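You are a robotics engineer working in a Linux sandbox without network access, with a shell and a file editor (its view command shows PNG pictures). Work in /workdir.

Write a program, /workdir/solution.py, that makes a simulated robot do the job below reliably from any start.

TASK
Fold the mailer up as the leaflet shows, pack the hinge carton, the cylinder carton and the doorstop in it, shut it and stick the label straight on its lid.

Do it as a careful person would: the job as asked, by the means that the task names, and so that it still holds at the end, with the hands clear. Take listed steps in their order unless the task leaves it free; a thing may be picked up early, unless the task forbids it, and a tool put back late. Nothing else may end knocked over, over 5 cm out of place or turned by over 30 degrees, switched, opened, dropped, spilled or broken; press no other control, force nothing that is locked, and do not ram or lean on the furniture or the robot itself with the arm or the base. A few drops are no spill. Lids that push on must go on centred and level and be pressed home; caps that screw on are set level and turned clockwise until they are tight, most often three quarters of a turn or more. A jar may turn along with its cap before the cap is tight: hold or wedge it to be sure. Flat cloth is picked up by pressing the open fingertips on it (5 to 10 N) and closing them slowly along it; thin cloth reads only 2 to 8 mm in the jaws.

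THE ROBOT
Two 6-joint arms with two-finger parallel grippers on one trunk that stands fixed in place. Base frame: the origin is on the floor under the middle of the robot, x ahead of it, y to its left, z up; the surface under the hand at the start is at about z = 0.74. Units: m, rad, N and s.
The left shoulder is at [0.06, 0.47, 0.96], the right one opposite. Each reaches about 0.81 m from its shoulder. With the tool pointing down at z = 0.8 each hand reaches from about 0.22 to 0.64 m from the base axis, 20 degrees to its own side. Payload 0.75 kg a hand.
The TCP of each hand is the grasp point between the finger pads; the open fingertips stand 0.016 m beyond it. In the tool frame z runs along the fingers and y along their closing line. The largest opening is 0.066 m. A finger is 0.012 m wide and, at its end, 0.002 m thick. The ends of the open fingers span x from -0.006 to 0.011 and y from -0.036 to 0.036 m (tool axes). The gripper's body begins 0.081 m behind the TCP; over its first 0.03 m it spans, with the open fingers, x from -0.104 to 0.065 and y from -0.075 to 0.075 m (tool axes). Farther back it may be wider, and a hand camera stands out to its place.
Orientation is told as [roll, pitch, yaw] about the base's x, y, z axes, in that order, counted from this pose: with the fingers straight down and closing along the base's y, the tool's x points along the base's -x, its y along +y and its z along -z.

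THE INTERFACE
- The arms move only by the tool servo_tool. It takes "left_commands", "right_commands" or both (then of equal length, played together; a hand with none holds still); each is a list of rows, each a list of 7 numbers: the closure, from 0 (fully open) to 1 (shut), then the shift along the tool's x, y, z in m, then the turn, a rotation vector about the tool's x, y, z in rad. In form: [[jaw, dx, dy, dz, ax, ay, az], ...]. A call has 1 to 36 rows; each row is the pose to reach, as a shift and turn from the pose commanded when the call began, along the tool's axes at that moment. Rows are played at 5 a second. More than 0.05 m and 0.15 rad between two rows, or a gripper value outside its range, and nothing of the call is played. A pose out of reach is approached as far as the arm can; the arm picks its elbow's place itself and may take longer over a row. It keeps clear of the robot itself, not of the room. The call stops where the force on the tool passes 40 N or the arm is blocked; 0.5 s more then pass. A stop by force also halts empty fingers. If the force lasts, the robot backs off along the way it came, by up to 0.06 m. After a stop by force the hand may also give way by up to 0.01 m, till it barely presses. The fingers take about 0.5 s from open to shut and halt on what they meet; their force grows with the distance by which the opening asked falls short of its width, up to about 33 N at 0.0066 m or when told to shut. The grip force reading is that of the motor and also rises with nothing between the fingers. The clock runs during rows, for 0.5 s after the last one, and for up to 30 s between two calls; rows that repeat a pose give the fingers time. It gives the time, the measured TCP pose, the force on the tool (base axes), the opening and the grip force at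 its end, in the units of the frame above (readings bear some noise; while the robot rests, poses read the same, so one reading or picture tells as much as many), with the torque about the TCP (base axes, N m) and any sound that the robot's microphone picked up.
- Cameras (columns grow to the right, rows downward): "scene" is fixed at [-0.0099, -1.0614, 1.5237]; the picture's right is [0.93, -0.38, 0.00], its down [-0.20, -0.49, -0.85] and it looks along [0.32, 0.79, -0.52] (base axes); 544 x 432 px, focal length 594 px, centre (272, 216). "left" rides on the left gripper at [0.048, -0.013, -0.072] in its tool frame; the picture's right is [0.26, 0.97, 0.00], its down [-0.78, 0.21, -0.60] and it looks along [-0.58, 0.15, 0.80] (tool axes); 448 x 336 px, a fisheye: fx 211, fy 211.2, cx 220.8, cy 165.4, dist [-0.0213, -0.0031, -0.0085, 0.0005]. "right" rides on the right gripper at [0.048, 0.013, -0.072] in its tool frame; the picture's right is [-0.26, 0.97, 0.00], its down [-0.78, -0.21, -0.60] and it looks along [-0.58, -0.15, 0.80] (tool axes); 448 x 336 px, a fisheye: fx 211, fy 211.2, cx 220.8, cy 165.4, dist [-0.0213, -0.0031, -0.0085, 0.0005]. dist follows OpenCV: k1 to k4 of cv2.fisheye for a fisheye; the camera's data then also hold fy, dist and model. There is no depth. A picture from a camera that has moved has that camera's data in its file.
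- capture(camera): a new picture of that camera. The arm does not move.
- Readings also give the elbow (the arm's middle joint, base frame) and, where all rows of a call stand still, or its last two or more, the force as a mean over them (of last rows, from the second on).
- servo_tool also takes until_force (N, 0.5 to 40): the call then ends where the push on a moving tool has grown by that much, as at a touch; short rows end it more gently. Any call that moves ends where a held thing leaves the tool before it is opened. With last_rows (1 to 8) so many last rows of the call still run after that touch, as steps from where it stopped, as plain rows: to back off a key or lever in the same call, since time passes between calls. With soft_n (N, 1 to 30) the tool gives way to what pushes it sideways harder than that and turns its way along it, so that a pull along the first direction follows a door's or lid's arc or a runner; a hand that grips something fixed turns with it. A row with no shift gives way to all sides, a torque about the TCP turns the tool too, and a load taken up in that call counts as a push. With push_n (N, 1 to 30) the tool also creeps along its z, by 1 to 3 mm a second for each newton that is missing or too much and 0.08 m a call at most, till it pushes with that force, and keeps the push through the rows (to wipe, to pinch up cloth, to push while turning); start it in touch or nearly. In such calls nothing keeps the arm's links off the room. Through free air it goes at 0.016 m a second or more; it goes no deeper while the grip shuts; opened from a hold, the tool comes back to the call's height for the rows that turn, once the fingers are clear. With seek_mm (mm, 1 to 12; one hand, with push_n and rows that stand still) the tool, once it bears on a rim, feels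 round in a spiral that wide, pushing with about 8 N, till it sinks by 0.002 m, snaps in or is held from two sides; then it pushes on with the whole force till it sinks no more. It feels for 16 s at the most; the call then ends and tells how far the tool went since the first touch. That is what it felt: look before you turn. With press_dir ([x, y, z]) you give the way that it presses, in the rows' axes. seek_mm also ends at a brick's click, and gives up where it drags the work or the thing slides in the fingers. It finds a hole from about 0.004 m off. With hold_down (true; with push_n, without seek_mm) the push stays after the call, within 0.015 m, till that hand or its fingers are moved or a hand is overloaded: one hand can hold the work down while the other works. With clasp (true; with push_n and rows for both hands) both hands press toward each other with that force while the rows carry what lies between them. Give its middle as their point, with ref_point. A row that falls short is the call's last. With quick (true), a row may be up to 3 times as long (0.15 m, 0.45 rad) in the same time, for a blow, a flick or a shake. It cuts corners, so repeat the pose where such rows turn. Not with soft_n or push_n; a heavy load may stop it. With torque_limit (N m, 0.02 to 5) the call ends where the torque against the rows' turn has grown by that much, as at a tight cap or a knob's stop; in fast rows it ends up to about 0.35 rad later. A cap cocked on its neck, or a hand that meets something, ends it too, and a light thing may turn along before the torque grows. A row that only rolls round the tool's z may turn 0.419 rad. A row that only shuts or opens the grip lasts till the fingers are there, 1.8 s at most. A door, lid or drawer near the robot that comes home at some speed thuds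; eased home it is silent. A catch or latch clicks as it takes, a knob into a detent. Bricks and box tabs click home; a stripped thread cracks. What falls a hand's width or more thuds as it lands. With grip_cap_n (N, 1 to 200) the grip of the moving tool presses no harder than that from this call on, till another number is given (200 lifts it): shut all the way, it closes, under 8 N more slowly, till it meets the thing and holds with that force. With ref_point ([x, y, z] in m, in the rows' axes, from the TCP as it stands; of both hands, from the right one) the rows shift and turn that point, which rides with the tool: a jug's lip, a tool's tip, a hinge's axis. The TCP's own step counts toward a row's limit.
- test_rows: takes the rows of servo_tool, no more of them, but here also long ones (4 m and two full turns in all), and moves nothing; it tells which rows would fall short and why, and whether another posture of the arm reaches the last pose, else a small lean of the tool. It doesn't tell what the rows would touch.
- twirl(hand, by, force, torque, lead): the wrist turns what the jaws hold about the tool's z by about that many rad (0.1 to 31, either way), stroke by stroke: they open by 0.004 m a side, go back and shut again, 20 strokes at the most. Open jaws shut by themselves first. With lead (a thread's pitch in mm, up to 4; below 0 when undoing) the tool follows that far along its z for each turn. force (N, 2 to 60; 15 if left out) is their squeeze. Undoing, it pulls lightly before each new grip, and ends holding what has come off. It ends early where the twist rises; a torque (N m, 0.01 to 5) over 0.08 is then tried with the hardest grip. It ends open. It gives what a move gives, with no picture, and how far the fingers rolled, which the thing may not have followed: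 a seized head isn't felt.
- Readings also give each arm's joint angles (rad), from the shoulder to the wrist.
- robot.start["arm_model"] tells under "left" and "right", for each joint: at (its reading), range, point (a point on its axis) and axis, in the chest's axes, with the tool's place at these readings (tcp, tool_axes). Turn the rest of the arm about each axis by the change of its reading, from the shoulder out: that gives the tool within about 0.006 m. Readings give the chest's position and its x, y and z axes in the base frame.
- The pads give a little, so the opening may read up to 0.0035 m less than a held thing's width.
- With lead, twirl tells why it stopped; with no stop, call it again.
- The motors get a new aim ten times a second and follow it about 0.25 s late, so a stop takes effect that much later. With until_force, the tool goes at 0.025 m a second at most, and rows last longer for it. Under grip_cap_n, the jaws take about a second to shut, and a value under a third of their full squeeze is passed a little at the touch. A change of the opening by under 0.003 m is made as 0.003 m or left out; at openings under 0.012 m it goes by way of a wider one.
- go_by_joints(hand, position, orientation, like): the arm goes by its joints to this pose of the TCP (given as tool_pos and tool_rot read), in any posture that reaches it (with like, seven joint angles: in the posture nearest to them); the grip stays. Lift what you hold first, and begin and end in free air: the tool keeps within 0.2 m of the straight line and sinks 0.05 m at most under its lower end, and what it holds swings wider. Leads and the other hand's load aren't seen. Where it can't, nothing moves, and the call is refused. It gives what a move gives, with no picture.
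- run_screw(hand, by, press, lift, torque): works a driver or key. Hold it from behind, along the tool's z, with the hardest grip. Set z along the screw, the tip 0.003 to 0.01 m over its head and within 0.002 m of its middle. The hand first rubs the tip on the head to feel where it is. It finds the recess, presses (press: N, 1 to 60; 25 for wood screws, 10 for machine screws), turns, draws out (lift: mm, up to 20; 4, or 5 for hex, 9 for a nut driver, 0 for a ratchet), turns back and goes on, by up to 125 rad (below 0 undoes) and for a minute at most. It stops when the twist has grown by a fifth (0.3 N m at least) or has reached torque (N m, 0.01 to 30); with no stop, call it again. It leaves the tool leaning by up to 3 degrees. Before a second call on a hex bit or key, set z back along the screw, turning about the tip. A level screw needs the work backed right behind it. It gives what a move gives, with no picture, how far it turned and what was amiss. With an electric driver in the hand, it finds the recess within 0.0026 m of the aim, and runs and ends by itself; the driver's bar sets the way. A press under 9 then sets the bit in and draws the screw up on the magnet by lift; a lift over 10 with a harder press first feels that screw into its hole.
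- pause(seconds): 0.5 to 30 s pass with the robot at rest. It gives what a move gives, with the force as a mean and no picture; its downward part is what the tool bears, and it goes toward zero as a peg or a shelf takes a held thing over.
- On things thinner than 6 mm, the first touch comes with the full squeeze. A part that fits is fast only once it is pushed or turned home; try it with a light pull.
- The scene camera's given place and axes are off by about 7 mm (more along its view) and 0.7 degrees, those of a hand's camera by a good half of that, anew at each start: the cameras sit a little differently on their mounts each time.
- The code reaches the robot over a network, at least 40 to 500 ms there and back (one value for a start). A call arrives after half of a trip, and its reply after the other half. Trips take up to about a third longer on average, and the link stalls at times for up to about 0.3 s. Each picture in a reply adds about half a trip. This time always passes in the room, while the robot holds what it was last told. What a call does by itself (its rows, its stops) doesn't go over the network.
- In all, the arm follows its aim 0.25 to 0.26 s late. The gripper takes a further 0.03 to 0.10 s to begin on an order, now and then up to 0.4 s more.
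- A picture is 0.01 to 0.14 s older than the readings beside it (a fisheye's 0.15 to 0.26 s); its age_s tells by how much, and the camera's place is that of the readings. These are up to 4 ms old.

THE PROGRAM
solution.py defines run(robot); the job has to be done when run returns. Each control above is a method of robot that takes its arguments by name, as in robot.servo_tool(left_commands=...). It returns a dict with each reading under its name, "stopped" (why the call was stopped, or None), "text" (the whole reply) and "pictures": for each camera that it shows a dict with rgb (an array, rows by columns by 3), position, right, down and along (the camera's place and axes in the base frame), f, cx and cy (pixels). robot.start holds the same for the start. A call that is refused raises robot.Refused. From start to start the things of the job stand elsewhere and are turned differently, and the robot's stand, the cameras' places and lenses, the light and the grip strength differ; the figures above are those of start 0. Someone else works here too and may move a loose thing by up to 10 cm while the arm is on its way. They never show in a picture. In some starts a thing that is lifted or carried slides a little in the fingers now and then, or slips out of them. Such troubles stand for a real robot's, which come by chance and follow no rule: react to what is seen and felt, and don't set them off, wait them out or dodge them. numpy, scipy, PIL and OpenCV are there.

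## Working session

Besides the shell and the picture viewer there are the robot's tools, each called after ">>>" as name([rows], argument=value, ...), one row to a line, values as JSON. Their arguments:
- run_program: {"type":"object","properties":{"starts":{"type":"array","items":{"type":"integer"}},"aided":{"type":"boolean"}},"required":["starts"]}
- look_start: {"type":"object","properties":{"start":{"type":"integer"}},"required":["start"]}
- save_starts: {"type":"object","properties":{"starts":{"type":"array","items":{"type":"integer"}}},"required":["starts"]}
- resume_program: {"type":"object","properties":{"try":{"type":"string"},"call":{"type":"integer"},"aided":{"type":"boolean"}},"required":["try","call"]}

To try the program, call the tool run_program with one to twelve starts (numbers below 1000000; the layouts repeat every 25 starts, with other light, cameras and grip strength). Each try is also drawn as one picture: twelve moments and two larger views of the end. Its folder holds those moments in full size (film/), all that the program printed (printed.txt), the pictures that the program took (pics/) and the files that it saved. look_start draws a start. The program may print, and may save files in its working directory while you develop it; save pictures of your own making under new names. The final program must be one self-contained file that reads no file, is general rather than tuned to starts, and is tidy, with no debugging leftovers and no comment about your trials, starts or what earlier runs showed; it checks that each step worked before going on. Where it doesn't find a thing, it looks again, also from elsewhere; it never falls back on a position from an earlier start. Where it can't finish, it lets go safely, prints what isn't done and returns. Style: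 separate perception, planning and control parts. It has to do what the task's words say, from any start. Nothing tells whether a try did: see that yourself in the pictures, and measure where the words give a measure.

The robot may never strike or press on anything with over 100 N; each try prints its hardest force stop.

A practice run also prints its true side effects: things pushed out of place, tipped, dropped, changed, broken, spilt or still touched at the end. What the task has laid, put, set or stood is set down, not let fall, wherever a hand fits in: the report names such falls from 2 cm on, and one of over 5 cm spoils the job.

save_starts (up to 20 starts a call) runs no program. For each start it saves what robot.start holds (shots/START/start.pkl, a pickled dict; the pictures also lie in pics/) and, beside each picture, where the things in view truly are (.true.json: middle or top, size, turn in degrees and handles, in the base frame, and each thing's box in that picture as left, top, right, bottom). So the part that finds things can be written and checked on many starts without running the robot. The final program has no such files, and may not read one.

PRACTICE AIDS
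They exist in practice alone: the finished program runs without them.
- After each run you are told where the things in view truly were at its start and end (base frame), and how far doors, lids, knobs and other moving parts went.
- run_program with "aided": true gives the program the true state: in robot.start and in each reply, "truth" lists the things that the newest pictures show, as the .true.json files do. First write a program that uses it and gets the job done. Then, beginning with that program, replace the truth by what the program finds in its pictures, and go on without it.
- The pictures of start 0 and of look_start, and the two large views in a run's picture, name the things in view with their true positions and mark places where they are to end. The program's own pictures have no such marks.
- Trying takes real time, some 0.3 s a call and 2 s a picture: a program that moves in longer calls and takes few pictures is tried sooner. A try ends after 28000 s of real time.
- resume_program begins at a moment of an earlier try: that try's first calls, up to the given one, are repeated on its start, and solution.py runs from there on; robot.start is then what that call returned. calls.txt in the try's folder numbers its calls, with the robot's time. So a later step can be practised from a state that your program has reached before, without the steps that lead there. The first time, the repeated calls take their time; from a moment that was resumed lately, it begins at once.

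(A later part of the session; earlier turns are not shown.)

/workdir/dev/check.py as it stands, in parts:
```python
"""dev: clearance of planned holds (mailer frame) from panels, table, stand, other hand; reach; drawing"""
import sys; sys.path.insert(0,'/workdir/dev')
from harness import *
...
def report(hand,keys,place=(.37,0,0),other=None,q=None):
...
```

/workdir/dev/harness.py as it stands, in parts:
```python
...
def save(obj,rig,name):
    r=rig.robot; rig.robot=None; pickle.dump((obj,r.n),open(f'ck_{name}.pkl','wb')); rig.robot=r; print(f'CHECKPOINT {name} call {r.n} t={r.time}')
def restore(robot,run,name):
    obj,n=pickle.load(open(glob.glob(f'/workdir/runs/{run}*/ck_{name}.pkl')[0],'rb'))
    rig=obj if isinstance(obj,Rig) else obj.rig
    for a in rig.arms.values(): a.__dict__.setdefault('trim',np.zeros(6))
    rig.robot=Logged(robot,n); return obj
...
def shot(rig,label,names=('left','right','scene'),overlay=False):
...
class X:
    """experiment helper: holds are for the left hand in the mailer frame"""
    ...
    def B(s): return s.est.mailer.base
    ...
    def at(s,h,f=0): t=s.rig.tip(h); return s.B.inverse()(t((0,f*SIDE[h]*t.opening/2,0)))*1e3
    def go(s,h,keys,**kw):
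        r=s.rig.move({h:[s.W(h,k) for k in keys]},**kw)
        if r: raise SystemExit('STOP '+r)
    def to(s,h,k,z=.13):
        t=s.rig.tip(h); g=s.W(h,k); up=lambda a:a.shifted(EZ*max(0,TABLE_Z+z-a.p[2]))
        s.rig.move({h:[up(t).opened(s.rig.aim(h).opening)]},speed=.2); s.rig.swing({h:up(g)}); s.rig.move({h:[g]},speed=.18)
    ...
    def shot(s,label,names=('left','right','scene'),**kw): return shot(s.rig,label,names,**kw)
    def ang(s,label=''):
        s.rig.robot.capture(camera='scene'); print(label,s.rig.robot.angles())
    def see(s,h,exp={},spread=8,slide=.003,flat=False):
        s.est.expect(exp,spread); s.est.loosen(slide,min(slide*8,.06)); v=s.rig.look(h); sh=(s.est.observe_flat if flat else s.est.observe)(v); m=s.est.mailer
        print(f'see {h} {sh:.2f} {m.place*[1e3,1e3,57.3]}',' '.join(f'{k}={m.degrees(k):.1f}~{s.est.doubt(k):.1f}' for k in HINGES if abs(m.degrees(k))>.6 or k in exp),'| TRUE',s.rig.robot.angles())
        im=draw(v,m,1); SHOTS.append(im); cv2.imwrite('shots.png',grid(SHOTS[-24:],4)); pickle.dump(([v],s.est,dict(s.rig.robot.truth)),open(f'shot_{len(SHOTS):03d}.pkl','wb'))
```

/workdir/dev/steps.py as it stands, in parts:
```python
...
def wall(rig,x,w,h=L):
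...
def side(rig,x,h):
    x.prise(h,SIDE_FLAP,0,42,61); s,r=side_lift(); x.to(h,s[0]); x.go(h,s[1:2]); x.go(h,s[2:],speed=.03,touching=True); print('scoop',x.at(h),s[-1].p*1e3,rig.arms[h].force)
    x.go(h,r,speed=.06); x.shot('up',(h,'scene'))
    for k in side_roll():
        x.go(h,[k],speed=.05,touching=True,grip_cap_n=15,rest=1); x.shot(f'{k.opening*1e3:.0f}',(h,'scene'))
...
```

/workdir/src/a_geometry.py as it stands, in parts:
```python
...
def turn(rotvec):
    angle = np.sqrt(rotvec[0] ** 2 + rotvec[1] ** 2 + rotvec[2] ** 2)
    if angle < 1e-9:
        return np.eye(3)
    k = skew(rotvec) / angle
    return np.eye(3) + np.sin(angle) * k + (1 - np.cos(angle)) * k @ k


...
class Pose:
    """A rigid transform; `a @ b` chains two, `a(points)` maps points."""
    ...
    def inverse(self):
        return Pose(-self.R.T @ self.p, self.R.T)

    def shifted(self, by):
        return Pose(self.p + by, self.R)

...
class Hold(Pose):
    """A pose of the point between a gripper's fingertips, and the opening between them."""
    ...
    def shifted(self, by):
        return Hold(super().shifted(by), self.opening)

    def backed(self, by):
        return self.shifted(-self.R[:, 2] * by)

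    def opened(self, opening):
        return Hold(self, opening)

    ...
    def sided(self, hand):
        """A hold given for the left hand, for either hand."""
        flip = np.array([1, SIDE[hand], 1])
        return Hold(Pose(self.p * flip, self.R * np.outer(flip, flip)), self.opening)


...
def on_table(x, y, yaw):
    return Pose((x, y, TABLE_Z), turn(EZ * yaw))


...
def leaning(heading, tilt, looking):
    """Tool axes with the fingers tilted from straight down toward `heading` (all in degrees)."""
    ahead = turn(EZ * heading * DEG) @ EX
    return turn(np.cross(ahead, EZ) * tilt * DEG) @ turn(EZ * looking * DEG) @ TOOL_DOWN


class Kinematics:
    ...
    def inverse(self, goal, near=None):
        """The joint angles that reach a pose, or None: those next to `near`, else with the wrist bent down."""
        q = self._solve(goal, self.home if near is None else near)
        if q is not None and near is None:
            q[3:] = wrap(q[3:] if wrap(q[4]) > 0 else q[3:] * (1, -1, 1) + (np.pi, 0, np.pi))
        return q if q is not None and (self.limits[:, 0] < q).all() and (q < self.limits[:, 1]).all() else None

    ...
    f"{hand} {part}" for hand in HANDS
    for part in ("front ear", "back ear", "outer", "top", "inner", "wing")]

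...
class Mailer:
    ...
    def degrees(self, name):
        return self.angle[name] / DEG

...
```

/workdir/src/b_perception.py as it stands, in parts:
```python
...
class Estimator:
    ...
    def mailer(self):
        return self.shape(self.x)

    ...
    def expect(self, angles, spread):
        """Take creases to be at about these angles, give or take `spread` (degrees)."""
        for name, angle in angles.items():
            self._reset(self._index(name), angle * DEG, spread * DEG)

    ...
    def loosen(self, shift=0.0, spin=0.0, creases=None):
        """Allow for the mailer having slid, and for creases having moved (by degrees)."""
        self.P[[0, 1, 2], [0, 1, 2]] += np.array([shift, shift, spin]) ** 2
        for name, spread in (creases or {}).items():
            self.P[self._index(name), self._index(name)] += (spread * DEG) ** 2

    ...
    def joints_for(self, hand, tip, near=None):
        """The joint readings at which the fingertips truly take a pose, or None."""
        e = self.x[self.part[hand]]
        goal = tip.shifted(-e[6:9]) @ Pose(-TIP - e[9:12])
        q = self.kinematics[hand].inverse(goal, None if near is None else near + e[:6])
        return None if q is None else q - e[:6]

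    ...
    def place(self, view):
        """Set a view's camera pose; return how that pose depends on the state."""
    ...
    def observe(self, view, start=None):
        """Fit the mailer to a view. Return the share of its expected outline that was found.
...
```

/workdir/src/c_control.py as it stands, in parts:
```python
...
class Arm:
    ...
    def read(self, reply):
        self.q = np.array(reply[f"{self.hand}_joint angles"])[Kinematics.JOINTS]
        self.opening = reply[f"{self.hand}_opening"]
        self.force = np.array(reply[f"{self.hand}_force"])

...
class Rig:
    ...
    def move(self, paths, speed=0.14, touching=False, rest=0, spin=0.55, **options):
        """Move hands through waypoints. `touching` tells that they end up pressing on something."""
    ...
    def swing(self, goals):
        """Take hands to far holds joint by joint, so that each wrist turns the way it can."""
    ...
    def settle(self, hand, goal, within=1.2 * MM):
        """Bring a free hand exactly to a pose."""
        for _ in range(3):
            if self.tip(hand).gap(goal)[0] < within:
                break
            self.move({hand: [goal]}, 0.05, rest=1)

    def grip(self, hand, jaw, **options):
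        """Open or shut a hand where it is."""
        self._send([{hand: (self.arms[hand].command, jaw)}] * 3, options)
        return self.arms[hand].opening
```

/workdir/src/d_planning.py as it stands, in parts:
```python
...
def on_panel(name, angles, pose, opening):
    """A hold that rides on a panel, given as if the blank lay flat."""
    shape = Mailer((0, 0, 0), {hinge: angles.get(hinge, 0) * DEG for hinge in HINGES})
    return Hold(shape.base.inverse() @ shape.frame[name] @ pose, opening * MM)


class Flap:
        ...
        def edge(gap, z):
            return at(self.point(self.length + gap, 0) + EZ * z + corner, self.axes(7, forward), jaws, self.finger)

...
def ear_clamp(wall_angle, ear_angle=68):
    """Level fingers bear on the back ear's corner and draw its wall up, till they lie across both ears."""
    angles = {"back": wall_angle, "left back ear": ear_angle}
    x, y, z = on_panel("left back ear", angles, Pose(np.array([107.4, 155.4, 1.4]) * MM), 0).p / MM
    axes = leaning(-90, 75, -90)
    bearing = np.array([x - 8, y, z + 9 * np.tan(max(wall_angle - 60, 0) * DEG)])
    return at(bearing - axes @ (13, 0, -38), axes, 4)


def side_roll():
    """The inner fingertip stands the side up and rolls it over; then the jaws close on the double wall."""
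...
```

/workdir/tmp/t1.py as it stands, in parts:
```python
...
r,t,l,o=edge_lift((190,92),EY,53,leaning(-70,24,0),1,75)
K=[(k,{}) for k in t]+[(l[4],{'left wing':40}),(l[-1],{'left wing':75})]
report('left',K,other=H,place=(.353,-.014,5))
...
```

View /workdir/tmp/a.png

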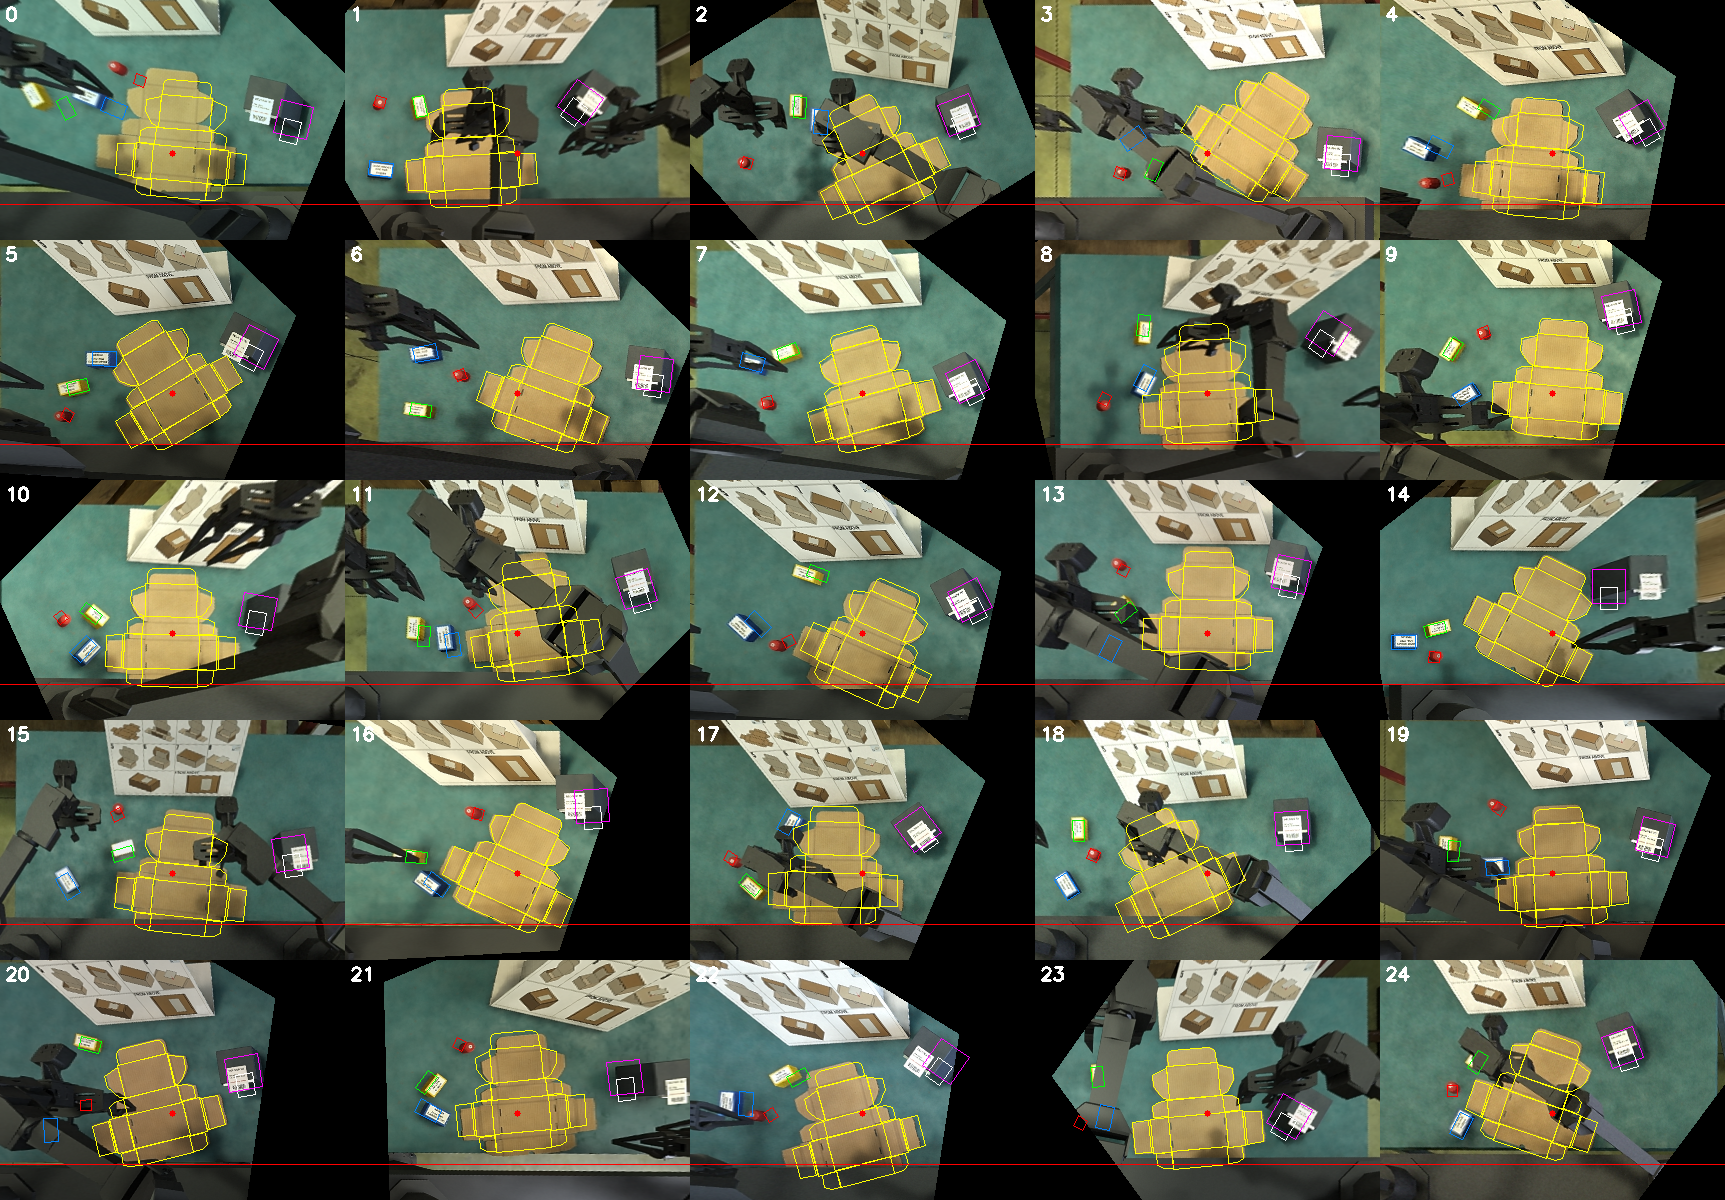

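```bash
cd /workdir; cat >> src/d_planning.py <<'E'


def lid_hold(lid, tuck, opening, y=66):
    """The hold on the tuck flap from the side."""
    pose = Pose(np.array([274, y, 1.4]) * MM, leaning(-90, 90, 0) @ turn(EZ * 0))
    return on_panel("tuck", {"back": 89, "lid": lid, "tuck": tuck}, pose, opening)


def wing_sweep(last=150):
    """Shut fingers push a wing in from behind."""
    def key(angle, behind):
        point = Pose(np.array([196, 132, -behind]) * MM)
        heading = np.interp(angle, (20, 150), (-105, -50))
        return Hold(Pose(on_panel("left wing", {"back": 89, "left wing": angle}, point, 0).p,
                         leaning(heading, 65, heading)), 0.0)

    first = key(0, 22)
    return [first.backed(0.05), first] + [key(angle, np.interp(angle, (10, 90), (12, 3)))
                                          for angle in np.linspace(10, last, 7)]
E
cat > tmp/pk.py <<'E'
import sys; sys.path.insert(0,'/workdir/dev')
from check import *
T={'front':89,'back':89,**{f'{h} {p}':a for h in HANDS for p,a in (('front ear',90),('back ear',90),('outer',90),('top',81),('inner',99))}}
for sp in (0,180):
  for h in HANDS:
    print(h,sp); report(h,[(Hold(lid_hold(l,t,3)@Pose(R=turn(EZ*sp*DEG)),.003).sided(h),{**T,'lid':l,'tuck':t}) for l,t in ((0,0),(0,60),(0,115))],(.36,0,0))
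K=wing_sweep(); A=[0,0]+list(np.linspace(10,150,7))
report('left',[(k,{**T,'left wing':a}) for k,a in zip(K,A)],(.36,0,0),lid_hold(0,0,3).sided('right'))
E
python tmp/pk.py
```

```text
left 0
[ 65.2  66.  213.9]    o 3 z153/153 st 999 q3 1.85 q4 1.9 q5 1.26 q6 -2.5  tuck:f++0 tuck:f-+0 Lwing:eye-1
[ 39.2  66.  199.5]    o 3 z119/119 st 211 NOIK  tuck:f++0 tuck:f-+0 Lwing:eye-1
[ 37.6  66.  172.1]    o 3 z 86/ 86 st 127 NOIK  lid:f-+6 tuck:f-+0 tuck:f++0 Lwing:f--5 Lwing:b--4
right 0
[ 65.2 -66.  213.9]    o 3 z153/153 st 999 q3 1.85 q4 1.9 q5 1.26 q6 -2.5  tuck:f-+0 tuck:f++0 Rwing:eye-1
[ 39.2 -66.  199.5]    o 3 z119/119 st 211 NOIK  tuck:f-+0 tuck:f++0 Rwing:eye-1
[ 37.6 -66.  172.1]    o 3 z 86/ 86 st 127 NOIK  lid:f++6 tuck:f++0 tuck:f-+0 Rwing:f+-5 Rwing:b+-4
left 180
[ 65.2  66.  213.9]    o 3 z104/104 st 226 q3 1.85 q4 1.9 q5 1.27 q6 0.7  tuck:f-+0 tuck:f++0
[ 39.2  66.  199.5]    o 3 z114/114 st 212 q3 1.93 q4 2.0 q5 1.28 q6 -0.5  tuck:f++0 tuck:f-+0 Lwing:f++3 Lwing:body+5
[ 37.6  66.  172.1]    o 3 z 90/ 90 st 218 q3 1.93 q4 2.0 q5 1.30 q6 -1.5  lid:f++4 tuck:f++0 tuck:f-+0 Lwing:f+-9 Lwing:b+-9
right 180
[ 65.2 -66.  213.9]    o 3 z104/104 st 226 q3 1.85 q4 1.9 q5 1.27 q6 0.7  tuck:f++0 tuck:f-+0
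[ 39.2 -66.  199.5]    o 3 z114/114 st 212 q3 1.93 q4 2.0 q5 1.28 q6 -0.5  tuck:f-+0 tuck:f++0 Rwing:f-+3 Rwing:body+5
[ 37.6 -66.  172.1]    o 3 z 90/ 90 st 218 q3 1.92 q4 2.0 q5 1.30 q6 -1.5  lid:f-+4 tuck:f-+0 tuck:f++0 Rwing:f--9 Rwing:b--9
[ 99.  175.8 156.6]    o 0 z135/135 st 999 q3 1.60 q4 1.2 q5 1.34 q6 -2.2 oth211
[ 87.2 132.  135.5]    o 0 z114/114 st 273 q3 1.60 q4 1.3 q5 1.25 q6 -2.2 oth191
[ 70.1 133.7 135.8]    o 0 z114/114 st 255 q3 1.68 q4 1.3 q5 1.23 q6 -2.2 oth189
[ 50.9 131.3 136.1]    o 0 z115/115 st 227 q3 1.85 q4 1.4 q5 1.12 q6 -2.3 oth188 Lwing:f++5 Lwing:f-+6
[ 34.9 120.8 136.4]    o 0 z115/115 st 194 q3 2.03 q4 1.6 q5 0.96 q6 -2.4 oth184 Lwing:f-+3 Lwing:f++4
[ 25.4 104.4 136.6]    o 0 z115/115 st 167 q3 2.15 q4 1.9 q5 0.81 q6 -2.5 oth168 Lwing:f-+2 Lwing:f++2
[ 23.9  87.1 136.6]    o 0 z115/115 st 149 q3 2.20 q4 2.3 q5 0.67 q6 -2.7 oth150 Lwing:f-+1 Lwing:f++1
[ 29.1  71.6 136.5]    o 0 z115/115 st 139 q3 2.19 q4 2.7 q5 0.57 q6 -2.9 oth135 Lwing:f++1 Lwing:f-+1
[ 40.   59.6 136.3]    o 0 z115/115 st 138 NOIK oth123 Lwing:f++1 Lwing:f-+1
```

```bash
cd /workdir; python - <<'E'
s=open('src/d_planning.py').read()
a=s.index('def lid_hold')
s=s[:a]+'''def on_tuck(lid, tuck, radius, axes, opening, y=40, behind=-1.4):
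    """A hold at a point of the tuck flap, `radius` from its crease."""
    point = Pose(np.array([244.3 + radius, y, -behind]) * MM)
    return Hold(Pose(on_panel("tuck", {"back": 89, "lid": lid, "tuck": tuck}, point, 0).p, axes), opening * MM)


def tuck_fork(lid, tuck, radius, opening):
    """The jaws straddle the tuck flap from its free edge."""
    return on_tuck(lid, tuck, radius, leaning(0, lid + tuck - 1, 90), opening)


def wing_sweep(last=155, axes=None):
    """Shut fingers push a wing in from behind."""
    axes = leaning(-70, 45, 180) if axes is None else axes

    def key(angle, behind):
        point = Pose(np.array([196, 132, -behind]) * MM)
        return Hold(Pose(on_panel("left wing", {"back": 89, "left wing": angle}, point, 0).p, axes), 0.0)

    first = key(0, 26)
    return [first.backed(0.05), first] + [key(angle, np.interp(angle, (10, 90), (14, 3)))
                                          for angle in np.linspace(10, last, 7)]


def lid_stroke():
    """A fingertip on the tuck flap swings the lid down and leads the flap in behind the front wall."""
    return [on_tuck(lid, tuck, radius, leaning(0, tilt, 0), 0, 0, behind) for lid, tuck, radius, behind, tilt in (
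        (0, 58, 38, 40, 5), (0, 58, 38, 2, 5), (15, 64, 38, 2, 12), (30, 70, 39, 2, 22), (42, 80, 41, 2, 33),
        (50, 95, 43, 2, 42), (55, 112, 43, 2, 45), (62, 114, 42, 2, 45), (70, 114, 32, 2, 45))]
'''
open('src/d_planning.py','w').write(s)
E
cat > tmp/pk.py <<'E'
import sys; sys.path.insert(0,'/workdir/dev')
from check import *
T={'front':89,'back':89,**{f'{h} {p}':a for h in HANDS for p,a in (('front ear',90),('back ear',90),('outer',90),('top',81),('inner',99))}}
W={**T,'left wing':82,'right wing':82}
report('left',[(tuck_fork(l,t,r,6),{**W,'lid':l,'tuck':t}) for l,t,r in ((0,0,-8),(0,0,14),(-15,45,14),(-30,85,14),(-40,115,14),(0,60,14))],(.36,0,0))
A=[0,0]+list(np.linspace(10,155,7))
for ax in ((-70,45,180),(-80,60,170),(-75,50,0)):
  print(ax); K=wing_sweep(155,leaning(*ax))
  report('left',[(k,{**T,'left wing':a}) for k,a in list(zip(K,A))[1:9:2]+[(K[-1],155)]],(.36,0,0),tuck_fork(0,0,-8,6).sided('right'))
report('left',[(k,{**W,'lid':l,'tuck':t}) for k,(l,t) in zip(lid_stroke(),((0,58),(0,58),(15,64),(30,70),(42,80),(50,95),(55,112),(62,114),(70,114)))],(.36,0,0))
E
python tmp/pk.py
```

```text
[ 64.6  40.  176.2]    o 6 z176/254 st 999 q3 0.68 q4 0.0 q5 1.63 q6 2.4  lid:f++2 lid:f-+2 tuck:f++2 tuck:f-+2
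[ 64.9  40.  198.2]    o 6 z198/276 st 999 q3 0.57 q4 0.0 q5 1.72 q6 2.4  tuck:f++2 tuck:f-+2
[ 88.8  40.  191.8]    o 6 z189/228 st 999 q3 1.17 q4 -0.5 q5 1.13 q6 2.7  tuck:f-+2 tuck:f++2
[112.9  40.  175.3]    o 6 z163/163 st 999 NOIK  tuck:f++2 tuck:f-+2
[127.6  40.  158.7]    o 6 z109/109 st 174 NOIK  lid:f++8 tuck:f-+2 tuck:f++2
[ 52.7  40.  191.4]    o 6 z170/170 st 999 NOIK  tuck:f-+2 tuck:f++2
(-70, 45, 180)
[ 91.2 132.  135.4]    o 0 z133/135 st 999 q3 1.93 q4 1.2 q5 0.51 q6 2.7 oth86 Lwing:f+-1 Lwing:f-+3
[ 51.4 131.9 136.1]    o 0 z134/135 st 999 q3 2.07 q4 1.3 q5 0.45 q6 2.6 oth83 Lwing:f+-1 Lwing:f-+3
[ 24.9 102.6 136.6]    o 0 z134/136 st 999 q3 2.08 q4 1.3 q5 0.37 q6 2.7 oth62 Lwing:f++1 Lwing:f-+3
[ 30.7  69.2 136.5]    o 0 z134/136 st 999 q3 1.97 q4 1.2 q5 0.34 q6 2.8 oth37 Lwing:f++0 Lwing:f-+1
[ 43.   57.6 136.2]    o 0 z134/135 st 999 q3 1.90 q4 1.2 q5 0.35 q6 2.9 oth29 tuck:eye+6 Lwing:f+-1 Lwing:f--1
(-80, 60, 170)
[ 91.2 132.  135.4]    o 0 z104/104 st 240 q3 1.95 q4 1.6 q5 0.81 q6 2.1 oth105 Lwing:f++4 Lwing:f-+8
[ 51.4 131.9 136.1]    o 0 z104/104 st 200 q3 2.10 q4 1.7 q5 0.78 q6 2.0 oth105 Lwing:f++3 Lwing:f-+5
[ 24.9 102.6 136.6]    o 0 z105/105 st 174 q3 2.14 q4 1.8 q5 0.72 q6 2.0 oth83 Lwing:f++2 Lwing:f-+3
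[ 30.7  69.2 136.5]    o 0 z105/105 st 180 q3 2.04 q4 1.8 q5 0.67 q6 2.0 oth59 Lwing:f++0 Lwing:f-+0
[ 43.   57.6 136.2]    o 0 z105/105 st 192 q3 1.97 q4 1.8 q5 0.65 q6 2.1 oth51 lid:f-+6 Lwing:f--1 Lwing:f+-1
(-75, 50, 0)
[ 91.2 132.  135.4]    o 0 z127/127 st 999 q3 1.90 q4 1.3 q5 0.63 q6 -0.6 oth88 Lwing:f-+5 Lwing:f++7
[ 51.4 131.9 136.1]    o 0 z128/128 st 999 q3 2.05 q4 1.4 q5 0.58 q6 -0.7 oth89 Lwing:f-+2 Lwing:f++5
[ 24.9 102.6 136.6]    o 0 z128/128 st 999 q3 2.07 q4 1.5 q5 0.51 q6 -0.7 oth70 Lwing:f-+2 Lwing:f++3
[ 30.7  69.2 136.5]    o 0 z128/128 st 999 q3 1.97 q4 1.5 q5 0.47 q6 -0.6 oth45 Lwing:f--0 Lwing:f++1
[ 43.   57.6 136.2]    o 0 z128/128 st 999 q3 1.90 q4 1.4 q5 0.47 q6 -0.5 oth37 lid:f-+4 lid:f++5 tuck:f-+4 Lwing:f--1 Lwing:f+-1
NOIK at first
[ 55.4   0.  239.6]    o 0 z239/312 st 999 NOIK 
[ 34.7   0.  207.7]    o 0 z207/280 st 999 q3 0.34 q4 -0.1 q5 1.79 q6 1.0  tuck:f--0 tuck:f+-0
[ -2.8   0.  191.9]    o 0 z191/256 st 999 q3 0.92 q4 -0.2 q5 1.44 q6 1.1  tuck:f++0 tuck:f-+0
[-34.4   0.  166.5]    o 0 z165/216 st 999 q3 1.22 q4 -0.4 q5 1.21 q6 1.3  tuck:f++1 tuck:f-+1
[-52.8   0.  136.7]    o 0 z134/169 st 999 q3 1.40 q4 -0.6 q5 1.08 q6 1.6  tuck:f++2 tuck:f-+2
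[-55.7   0.  110.3]    o 0 z107/128 st 111 q3 1.48 q4 -0.9 q5 1.04 q6 1.8  tuck:f++1 tuck:f-+1
[-47.9   0.   94. ]    o 0 z 90/107 st  26 q3 1.50 q4 -0.9 q5 1.02 q6 1.9  tuck:f++0 tuck:f-+0
[-49.   0.  81.]       o 0 z 77/ 94 st  17 q3 1.50 q4 -1.0 q5 1.01 q6 1.9  tuck:f--0 tuck:f+-0
[-50.8   0.   75.3]    o 0 z 72/ 88 st  15 q3 1.50 q4 -1.0 q5 1.00 q6 1.9  lid:f++8 lid:f-+8 tuck:f+-1 tuck:f--1
```

```bash
cd /workdir; python - <<'E'
s=open('src/d_planning.py').read()
s=s.replace("leaning(0, lid + tuck - 1, 90), opening)","leaning(0, lid + tuck - 1, -90), opening, 62)")
s=s.replace('''def wing_sweep(last=155, axes=None):
    """Shut fingers push a wing in from behind."""
    axes = leaning(-70, 45, 180) if axes is None else axes
''','''def wing_sweep(last=155):
    """Shut fingers push a wing in from behind."""
    axes = leaning(-78, 55, 0)
''')
s=s.replace("(0, 58, 38, 40, 5), (0, 58, 38, 2, 5), (15, 64, 38, 2, 12), (30, 70, 39, 2, 22), (42, 80, 41, 2, 33),","(-10, 58, 38, 30, 22), (0, 58, 38, 2, 22), (15, 64, 38, 2, 22), (30, 70, 39, 2, 27), (42, 80, 41, 2, 35),")
open('src/d_planning.py','w').write(s)
E
cat > tmp/pk.py <<'E'
import sys; sys.path.insert(0,'/workdir/dev')
from check import *
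T={'front':89,'back':89,**{f'{h} {p}':a for h in HANDS for p,a in (('front ear',90),('back ear',90),('outer',90),('top',81),('inner',99))}}
W={**T,'left wing':82,'right wing':82}
report('left',[(tuck_fork(l,t,r,6),{**W,'lid':l,'tuck':t}) for l,t,r in ((0,0,62),(0,0,-8),(0,0,14),(-15,45,14),(-30,85,14),(-35,115,14),(0,60,14),(0,60,70))],(.36,0,0))
A=[0,0]+list(np.linspace(10,155,7))
K=wing_sweep(155)
report('left',[(k,{**T,'left wing':a}) for k,a in list(zip(K,A))[0:9:2]],(.36,0,0),tuck_fork(0,0,-8,6).sided('right'))
report('left',[(k,{**W,'lid':l,'tuck':t}) for k,(l,t) in zip(lid_stroke()[:3],((0,58),(0,58),(15,64),(30,70),(42,80),(50,95),(55,112),(62,114),(70,114)))],(.36,0,0))
E
python tmp/pk.py
```

```text
[ 65.8  62.  246.2]    o 6 z246/324 st 999 q3 0.32 q4 0.0 q5 1.93 q6 -0.7  tuck:f++6 tuck:f-+6
[ 64.6  62.  176.2]    o 6 z176/254 st 999 q3 0.79 q4 0.0 q5 1.58 q6 -0.7  lid:f++2 lid:f-+2 tuck:f++2 tuck:f-+2
[ 64.9  62.  198.2]    o 6 z198/276 st 999 q3 0.70 q4 0.0 q5 1.66 q6 -0.7  tuck:f++2 tuck:f-+2
[ 88.8  62.  191.8]    o 6 z189/228 st 999 q3 1.23 q4 -0.5 q5 1.10 q6 -0.4  tuck:f++2 tuck:f-+2
[112.9  62.  175.3]    o 6 z163/163 st 999 q3 1.49 q4 -1.1 q5 0.89 q6 0.1  tuck:f-+2 tuck:f++2
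[119.2  62.  164. ]    o 6 z105/105 st 164 q3 1.60 q4 -1.7 q5 1.10 q6 0.7  lid:f-+8 tuck:f++2 tuck:f-+2
[ 52.7  62.  191.4]    o 6 z170/170 st 999 q3 1.65 q4 -1.2 q5 1.00 q6 0.3  tuck:f++2 tuck:f-+2
[  4.7  62.  220.2]    o 6 z198/198 st 999 q3 1.69 q4 -1.2 q5 1.10 q6 0.3 
[ 82.7 172.1 164.1]    o 0 z146/146 st 999 q3 1.99 q4 1.4 q5 0.79 q6 -0.7 oth105
[ 72.1 134.1 135.7]    o 0 z118/118 st 220 q3 1.98 q4 1.5 q5 0.71 q6 -0.8 oth82 Lwing:f--0 Lwing:f++3
[ 34.4 120.4 136.4]    o 0 z119/119 st 182 q3 2.10 q4 1.6 q5 0.65 q6 -0.8 oth72 Lwing:f-+3 Lwing:f++3
[ 24.3  84.7 136.6]    o 0 z119/119 st 172 q3 2.05 q4 1.7 q5 0.59 q6 -0.8 oth48 Lwing:f-+1 Lwing:f++2
[ 43.   57.6 136.2]    o 0 z118/118 st 191 q3 1.92 q4 1.6 q5 0.56 q6 -0.7 oth32 lid:f-+3 lid:f++4 tuck:f-+4 tuck:b-+7 Lwing:f--1 Lwing:f+-1
[ 79.    0.  230.9]    o 0 z229/281 st 999 q3 0.51 q4 -0.3 q5 1.56 q6 1.0 
[ 34.7   0.  207.7]    o 0 z206/258 st 999 q3 0.90 q4 -0.3 q5 1.38 q6 1.1  tuck:f+-1 tuck:f--1
[ -2.8   0.  191.9]    o 0 z190/242 st 999 q3 1.08 q4 -0.4 q5 1.30 q6 1.2  tuck:f--0 tuck:f+-0
```

```bash
cd /workdir; cat >> dev/steps.py <<'E'
SIZE={'hinge carton':(85,52,18),'cylinder carton':(75,42,20),'doorstop':(38,38,20)}
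def pack(rig,x,name,pos,yaw,y,nudge=0,fw=8):
    w,hh=SIZE[name][1:]; best=None
    for look in (yaw,yaw+180):
        g=Hold(Pose((pos[0],pos[1],TABLE_Z+.005),leaning(look+180,fw,look)),.066); q=x.est.joints_for(L,g)
        if q is not None and q[2]>.25 and (best is None or q[2]>best[0]): best=(q[2],g)
    g=best[1]; rig.swing({L:g.shifted(EZ*.1)}); rig.move({L:[g.shifted(EZ*.03)]}); rig.settle(L,g.shifted(EZ*.03)); x.shot('over',(L,)); rig.move({L:[g]},speed=.06,rest=1)
    print('grip',rig.grip(L,SHUT,grip_cap_n=10),(rig.tip(L).p-g.p)*1e3); rig.move({L:[g.shifted(EZ*.12).opened(0)]}); x.shot('held',(L,))
    k=lambda y,z,o=0:at((2,y,z),leaning(0,fw,180),o)
    rig.swing({L:x.W(L,k(y,110).shifted(-EX*.02))}); x.go(L,[k(y,80),k(y,25)]); rig.settle(L,x.W(L,k(y,25))); x.go(L,[k(y,5)],speed=.04,touching=True,rest=1); x.shot('down',(L,'scene'))
    x.go(L,[k(y,7,w+6)],speed=.5,rest=2); x.go(L,[k(y,40,w+6)],speed=.08)
    if nudge:
        s=np.sign(nudge); x.go(L,[k(y-s*(w/2+14),40)]); x.go(L,[k(y-s*(w/2+14),9),k(y+nudge-s*(w/2+6),9),k(y-s*(w/2+6),9)],speed=.05)
    x.go(L,[k(y/2,100,66).shifted(-EX*.02)]); x.shot('set',(L,)); t=rig.robot.truth; m=t['mailer']; B=on_table(*m['centre'][:2],(m['yaw']+90)*DEG).inverse()
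    print({n:(B(t[n]['centre'])*1e3,t[n]['yaw']-m['yaw']-90) for n in SIZE if n in t})
def fork(rig,x,h):
    k=tuck_fork(0,0,20,60); x.to(h,k.shifted(EY*.065),.2); x.go(h,[k,tuck_fork(0,0,-8,60)]); x.go(h,[tuck_fork(0,0,-8,5)],rest=1)
def wing(rig,x,h,last=155):
    K=wing_sweep(last); x.to(h,K[0],.16); x.go(h,K[1:],speed=.07); x.shot('wing',(h,'scene'))
    x.go(h,[K[-3],K[-4],K[-4].backed(.07)],speed=.12); x.ang('rest')
E
cat > solution.py <<'E'
import sys; sys.path.insert(0,'/workdir/dev')
from steps import *
def run(robot):
    rig=restore(robot,'048','tray'); x=X(rig)
    s,r,e=side_roll(); k=e.shifted(EZ*.015).opened(.04); x.go(R,[k,k.backed(.09),at((0,200,150),leaning(0,0,0))])
    x.est.expect({'front':89,'back':89,'lid':0,**{f'{h} {p}':a for h in HANDS for p,a in (('front ear',90),('back ear',90),('outer',90),('top',81),('inner',99))}},1)
    x.est.expect({'lid':0},6)
    x.to(L,at((-20,120,150),leaning(0,10,-30))); x.see(L,slide=.005); x.see(R,slide=0)
    o=x.est.mailer.place[:2]-np.array([.357,.003]); print('offset',o*1e3)
    pack(rig,x,'hinge carton',np.array([.369,.321])+o,62,38,14); save(rig,rig,'one')
    pack(rig,x,'doorstop',np.array([.607,.208])+o,-25,-44,-16,14)
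    pack(rig,x,'cylinder carton',np.array([.471,.327])+o,-37,-7); save(rig,rig,'packed')
    x.go(L,[at((-20,160,170),leaning(0,10,-30))]); x.see(L,{'lid':0},8,slide=.005)
    fork(rig,x,R); wing(rig,x,L); save(rig,rig,'wing1')
E
```

```text
(no output)
```

>>> resume_program(try="048_start21", call=289, aided=true)

```text
start 21: the program crashed; ended at 396 s after 27 calls; force stops 0; side effects: none; picture: runs/049_start21/film.png
truly, at the start (base frame, m): mailer middle [0.353, -0.014, 0.741], turned -85.0 degrees; hinge carton middle [0.369, 0.321, 0.749], turned 62.0 degrees; mailer inside top [0.357, -0.014, 0.743], turned -85.0 degrees; cylinder carton middle [0.471, 0.327, 0.75], turned -37.0 degrees; doorstop middle [0.607, 0.208, 0.75], turned -28.0 degrees; label middle [0.446, -0.392, 0.815], turned -84.0 degrees; mailer right outer wall middle [0.365, -0.149, 0.741], turned to 0.0 degrees (shut 90.0, open 0.0); mailer right front ear middle [0.272, -0.149, 0.741], turned to -0.0 degrees (shut 90.0, open 0.0); mailer right wall top middle [0.368, -0.184, 0.741], turned to 0.0 degrees (shut 90.0, open 0.0); mailer front wall middle [0.26, -0.023, 0.741], turned to 0.0 degrees (shut 90.0, open 0.0); mailer right back ear middle [0.455, -0.133, 0.741], turned to 0.0 degrees (shut 90.0, open 0.0); mailer right inner wall middle [0.371, -0.218, 0.741], turned to 0.0 degrees (shut 90.0, open 0.0); mailer back wall middle [0.445, -0.006, 0.741], turned to -0.0 degrees (shut 90.0, open 0.0); mailer left outer wall middle [0.341, 0.12, 0.741], turned to 0.0 degrees (shut 90.0, open 0.0); mailer left front ear middle [0.25, 0.104, 0.741], turned to -0.0 degrees (shut 90.0, open 0.0); mailer right lid wing middle [0.547, -0.113, 0.741],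 turned to 0.0 degrees (shut 90.0, open 0.0)
truly, at the end (base frame, m): mailer middle [0.359, 0.004, 0.741], turned -93.0 degrees; hinge carton middle [0.36, 0.049, 0.752], turned -3.0 degrees; mailer inside top [0.363, 0.004, 0.743], turned -93.0 degrees; cylinder carton middle [0.471, 0.327, 0.75], turned -37.0 degrees; doorstop middle [0.607, 0.208, 0.75], turned -28.0 degrees; label middle [0.446, -0.392, 0.815], turned -84.0 degrees; mailer front wall middle [0.297, 0.008, 0.773], turned to 89.0 degrees (shut 90.0, open 0.0); mailer lid middle [0.423, 0.0, 0.864], turned to -0.8 degrees (shut 90.0, open 0.0); mailer left wall top middle [0.365, 0.104, 0.805], turned to 80.9 degrees (shut 90.0, open 0.0); mailer left inner wall middle [0.364, 0.1, 0.775], turned to 98.3 degrees (shut 90.0, open 0.0); mailer left front ear middle [0.33, 0.106, 0.772], turned to 89.5 degrees (shut 90.0, open 0.0); mailer right lid wing middle [0.416, -0.115, 0.865], turned to 0.6 degrees (shut 90.0, open 0.0); mailer left outer wall middle [0.365, 0.107, 0.773], turned to 89.6 degrees (shut 90.0, open 0.0); mailer back wall middle [0.421, 0.0, 0.773], turned to 89.0 degrees (shut 90.0, open 0.0); mailer left back ear middle [0.399, 0.102, 0.772], turned to 89.5 degrees (shut 90.0, open 0.0); mailer right wall top middle [0.353, -0.096, 0.805], turned to 80.7 degrees (shut 90.0, open 0.0)
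truly, parts that move: mailer right outer wall turns from 90 (shut) to 0 (open) degrees: 0 at the start, 0 to 90.4 on the way, 89.6 at the end; mailer right front ear turns from 90 (shut) to 0 (open) degrees: -0 at the start, -0 to 90 on the way, 89.5 at the end; mailer right wall top turns from 90 (shut) to 0 (open) degrees: 0 at the start, 0 to 83.2 on the way, 80.7 at the end; mailer front wall turns from 90 (shut) to 0 (open) degrees: 0 at the start, 0 to 89.1 on the way, 89 at the end; mailer right back ear turns from 90 (shut) to 0 (open) degrees: 0 at the start, 0 to 90 on the way, 89.6 at the end; mailer right inner wall turns from 90 (shut) to 0 (open) degrees: 0 at the start, 0 to 99.7 on the way, 98.5 at the end; mailer back wall turns from 90 (shut) to 0 (open) degrees: -0 at the start, -0 to 89.3 on the way, 89 at the end; mailer left outer wall turns from 90 (shut) to 0 (open) degrees: 0 at the start, 0 to 90.4 on the way, 89.6 at the end
k ear=90.0~1.0 left outer=90.6~0.8 left top=81.0~1.0 left inner=99.0~1.0 right front ear=90.0~1.0 right back ear=90.0~1.0 right outer=90.0~1.0 right top=81.0~1.0 right inner=99.0~1.0 | TRUE mailer [0.357, 0.003, 0.741] -3.0 t0 Rinner=100 Router=90 Rtop=81 Rfront ear=90 Rback ear=90 Ltop=81 Lfront ear=90 Louter=90 Lwing=-1 Linner=98 Lback ear=90 lid=-1
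see right 0.75 [361.7   6.7  -2.4] front=89.0~0.9 back=89.0~0.9 lid=-2.0~2.0 left front ear=90.0~1.0 left back ear=90.0~1.0 left outer=90.8~0.7 left top=81.0~1.0 left inner=99.0~1.0 right front ear=90.0~1.0 right back ear=90.0~1.0 right outer=90.3~0.7 right top=81.0~1.0 right inner=99.0~1.0 | TRUE mailer [0.357, 0.003, 0.741] -3.0 t0 Lwing=-1 Ltop=81 Linner=98 Louter=90 Lfront ear=90 Rtop=81 Lback ear=90 lid=-1
offset [4.7 3.7]
over | mailer [0.357, 0.003, 0.741] -3.0 t0 Rtop=81 Router=90 Rinner=98 Louter=90 Ltop=81 lid=-1 Lfront ear=90 Lback ear=90 | l:[ -1.2 318.6  36.1] Fz3 o65.9 r:[   0.1 -199.3  152.5] Fz-4 o65.7
grip 0.0513 [ 0.8 -0.6 -0.9]
held | mailer [0.357, 0.003, 0.741] -3.0 t0 Rtop=81 Router=90 Rinner=98 Rfront ear=90 Lwing=-1 lid=-1 Ltop=81 Louter=90 | l:[ -1.5 317.9 122.2] Fz-7 o51.3 r:[   0.4 -199.   153.8] Fz-3 o65.7
down | mailer [0.358, 0.001, 0.741] -3.0 t0 Linner=98 Louter=90 Lfront ear=90 front=89 Lback ear=90 Ltop=81 back=89 lid=-1 Rinner=98 | l:[ 1.6 38.   6.8] Fz6 o51.5 r:[   0.8 -199.1  155. ] Fz-2 o65.7
set | mailer [0.359, 0.004, 0.741] -3.0 t0 front=89 lid=-1 Ltop=81 Linner=98 Lfront ear=90 Louter=90 back=89 Lback ear=90 Rtop=81 | l:[-17.5  18.7  97. ] Fz-2 o65.9 r:[   1.1 -198.8  156.1] Fz-1 o65.7
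{'hinge carton': (array([-1.4, 45. , 12. ]), 0.0), 'cylinder carton': (array([ 94.9, 328.4,  10. ]), -34.0), 'doorstop': (array([237. , 216.7,  10. ]), -25.0)}
CHECKPOINT one call 316 t=395.9
Traceback (most recent call last):
  File "solution.py", line 11, in run
    pack(rig,x,'doorstop',np.array([.607,.208])+o,-25,-44,-16,14)
    ~~~~^^^^^^^^^^^^^^^^^^^^^^^^^^^^^^^^^^^^^^^^^^^^^^^^^^^^^^^^^
  File "/workdir/dev/steps.py", line 42, in pack
    g=best[1]; rig.swing({L:g.shifted(EZ*.1)}); rig.move({L:[g.shifted(EZ*.03)]}); rig.settle(L,g.shifted(EZ*.03)); x.shot('over',(L,)); rig.move({L:[g]},speed=.06,rest=1)
      ~~~~^^^
TypeError: 'NoneType' object is not subscriptable
```

```bash
cd /workdir; python - <<'E'
s=open('dev/steps.py').read()
s=s.replace("for look in (yaw,yaw+180):","for look in (yaw,yaw+180) if name!='doorstop' else range(0,360,15):")
s+='''def spread(rig,x,o=52):
    k=lambda z,o=0:at((2,-6,z),leaning(0,5,180),o)
    x.go(L,[k(70),k(30)]); x.go(L,[k(8)],speed=.06); x.go(L,[k(8,o)],speed=.04,rest=2); x.go(L,[k(10,o-10),k(100,o-10).shifted(-EX*.02)]); x.go(L,[k(100,66).shifted(-EX*.02)]); x.shot('spread',(L,))
    t=rig.robot.truth; m=t['mailer']; B=on_table(*m['centre'][:2],(m['yaw']+90)*DEG).inverse()
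    print({n:(B(t[n]['centre'])*1e3,t[n]['yaw']-m['yaw']-90) for n in SIZE if n in t})
'''
open('dev/steps.py','w').write(s)
E
cat > solution.py <<'E'
import sys; sys.path.insert(0,'/workdir/dev')
from steps import *
def run(robot):
    rig=restore(robot,'049','one'); x=X(rig); o=np.array([.0047,.0037]); see=lambda *a,**k:(x.est.expect(a[1],8),x.est.loosen(.004,.02),x.est.observe(rig.look(a[0])),print(x.est.mailer.place*[1e3,1e3,57.3],x.est.mailer.degrees('lid')))
    see(R,{'lid':0})
    pack(rig,x,'cylinder carton',np.array([.471,.327])+o,-37,-43); spread(rig,x)
    pack(rig,x,'doorstop',np.array([.607,.208])+o,-25,-6,0,12); save(rig,rig,'packed')
    x.go(L,[at((-20,160,170),leaning(0,10,180))]); see(R,{'lid':0})
    fork(rig,x,R); wing(rig,x,L); save(rig,rig,'wing1')
    x.go(R,[tuck_fork(0,0,-8,40),tuck_fork(0,0,20,40),tuck_fork(0,0,20,40).shifted(EY*.1)])
    fork(rig,x,L); wing(rig,x,R); x.go(R,[wing_sweep()[0].shifted(EY*.05)]); save(rig,rig,'wing2')
    x.go(L,[tuck_fork(0,0,14,6)])
    x.go(L,[tuck_fork(l,t,14,6) for l,t in ((-8,22),(-15,45),(-22,65),(-30,85),(-33,100),(-35,118))],speed=.06,spin=.4); x.shot('tuck',(L,'scene'))
    x.go(L,[tuck_fork(l,t,14,6) for l,t in ((-25,90),(-10,70),(10,60))],speed=.06,spin=.4); x.go(L,[tuck_fork(10,60,14,30),tuck_fork(10,60,75,30)]); x.shot('free',(L,R,'scene')); save(rig,rig,'tucked')
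E
```

```text
(no output)
```

>>> resume_program(try="049_start21", call=316, aided=true)

```text
start 21: the program crashed; ended at 453 s after 27 calls; force stops 1, the hardest at 40 N; side effects: order box left dust is still touched; picture: runs/050_start21/film.png
truly, at the start (base frame, m): mailer middle [0.353, -0.014, 0.741], turned -85.0 degrees; hinge carton middle [0.369, 0.321, 0.749], turned 62.0 degrees; mailer inside top [0.357, -0.014, 0.743], turned -85.0 degrees; cylinder carton middle [0.471, 0.327, 0.75], turned -37.0 degrees; doorstop middle [0.607, 0.208, 0.75], turned -28.0 degrees; label middle [0.446, -0.392, 0.815], turned -84.0 degrees; mailer right outer wall middle [0.365, -0.149, 0.741], turned to 0.0 degrees (shut 90.0, open 0.0); mailer right front ear middle [0.272, -0.149, 0.741], turned to -0.0 degrees (shut 90.0, open 0.0); mailer right wall top middle [0.368, -0.184, 0.741], turned to 0.0 degrees (shut 90.0, open 0.0); mailer front wall middle [0.26, -0.023, 0.741], turned to 0.0 degrees (shut 90.0, open 0.0); mailer right back ear middle [0.455, -0.133, 0.741], turned to 0.0 degrees (shut 90.0, open 0.0); mailer right inner wall middle [0.371, -0.218, 0.741], turned to 0.0 degrees (shut 90.0, open 0.0); mailer back wall middle [0.445, -0.006, 0.741], turned to -0.0 degrees (shut 90.0, open 0.0); mailer left outer wall middle [0.341, 0.12, 0.741], turned to 0.0 degrees (shut 90.0, open 0.0); mailer left front ear middle [0.25, 0.104, 0.741], turned to -0.0 degrees (shut 90.0, open 0.0); mailer right lid wing middle [0.547, -0.113, 0.741], turned to 0.0 degrees (shut 90.0, open 0.0)
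truly, at the end (base frame, m): cylinder carton middle [0.388, -0.034, 0.75], turned -3.0 degrees; doorstop middle [0.607, 0.208, 0.75], turned -28.0 degrees; label middle [0.446, -0.392, 0.815], turned -84.0 degrees; mailer right lid wing middle [0.365, -0.202, 0.851], turned to -3.2 degrees (shut 90.0, open 0.0); mailer back wall middle [0.358, -0.08, 0.773], turned to 89.7 degrees (shut 90.0, open 0.0); mailer left wall top middle [0.263, -0.01, 0.805], turned to 85.3 degrees (shut 90.0, open 0.0); mailer left lid wing middle [0.278, 0.012, 0.85], turned to -2.5 degrees (shut 90.0, open 0.0); mailer left outer wall middle [0.262, -0.007, 0.773], turned to 89.6 degrees (shut 90.0, open 0.0); mailer lid middle [0.321, -0.095, 0.849], turned to 42.4 degrees (shut 90.0, open 0.0); mailer right wall top middle [0.339, -0.196, 0.805], turned to 84.5 degrees (shut 90.0, open 0.0); mailer tuck flap middle [0.266, -0.117, 0.914], turned to 1.3 degrees (shut 90.0, open 0.0); mailer right outer wall middle [0.34, -0.199, 0.773], turned to 89.6 degrees (shut 90.0, open 0.0); mailer front wall middle [0.244, -0.126, 0.773], turned to 89.5 degrees (shut 90.0, open 0.0); label feeder middle [0.489, -0.387, 0.777], turned -84.0 degrees
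truly, parts that move: mailer right outer wall turns from 90 (shut) to 0 (open) degrees: 0 at the start, 0 to 89.9 on the way, 89.6 at the end; mailer right front ear turns from 90 (shut) to 0 (open) degrees: -0 at the start, -0 to 89.6 on the way, 89.6 at the end; mailer right wall top turns from 90 (shut) to 0 (open) degrees: 0 at the start, 0 to 84.5 on the way, 84.5 at the end; mailer front wall turns from 90 (shut) to 0 (open) degrees: 0 at the start, 0 to 89.5 on the way, 89.5 at the end; mailer right back ear turns from 90 (shut) to 0 (open) degrees: 0 at the start, 0 to 89.5 on the way, 89.5 at the end; mailer right inner wall turns from 90 (shut) to 0 (open) degrees: 0 at the start, 0 to 99.5 on the way, 95.4 at the end; mailer back wall turns from 90 (shut) to 0 (open) degrees: -0 at the start, -0 to 91.2 on the way, 89.7 at the end; mailer left outer wall turns from 90 (shut) to 0 (open) degrees: 0 at the start, 0 to 89.7 on the way, 89.6 at the end
[363.3   8.7  -2.8] -2.146301579991412
over | mailer [0.39, 0.014, 0.741] -6.0 t0 front=89 lid=-1 Ltop=81 Linner=98 Louter=90 back=89 Lback ear=90 Rtop=81 Lwing=-1 Lfront ear=90 Router=90 Rinner=98 tuck=-1 | l:[ 95.6 327.2  35.3] Fz4 o65.9 r:[   1.1 -200.6  157.7] Fz-1 o65.7
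grip 0.0414 [-2.1  0.  -1.7]
held | mailer [0.39, 0.014, 0.741] -6.0 t0 Rtop=81 Router=90 Rfront ear=90 Rinner=98 Lwing=-1 tuck=-1 lid=-2 Ltop=81 Lback ear=90 | l:[ 95.7 328.  121.4] Fz-7 o41.4 r:[   0.9 -200.8  157.5] Fz-0 o65.7
down | mailer [0.285, -0.089, 0.741] 35.0 t0 back=91 Rwing=-8 lid=47 Rtop=84 Lback ear=90 Rinner=96 tuck=1 Router=90 Linner=94 Ltop=85 | l:[ 18.2 -45.4  33.5] Fz23 o41.2 r:[   1.7 -201.4  158.7] Fz-1 o65.7
set | mailer [0.28, -0.1, 0.741] 29.0 t0 Rwing=-1 lid=30 Lwing=-1 back=91 Lback ear=90 Ltop=85 Rtop=84 Linner=94 Louter=90 tuck=1 | l:[-22.2 -20.9  90.3] Fz-3 o65.5 r:[   1.7 -201.4  158.7] Fz-0 o65.7
{'hinge carton': (array([ 9.4, 52. , 12. ]), -7.0), 'cylinder carton': (array([115.4,   8.1,  10. ]), -35.0), 'doorstop': (array([435.3, 110.9,  10. ]), -57.0)}
  [342] stopped in row 5 (left hand): the force on the tool passed its limit at 40 N (the readings are from after the stop); the commanded pose is now the measured one
STOP stopped in row 5 (left hand): the force on the tool passed its limit at 40 N (the readings are from after the stop); the commanded pose is now the measured one
```

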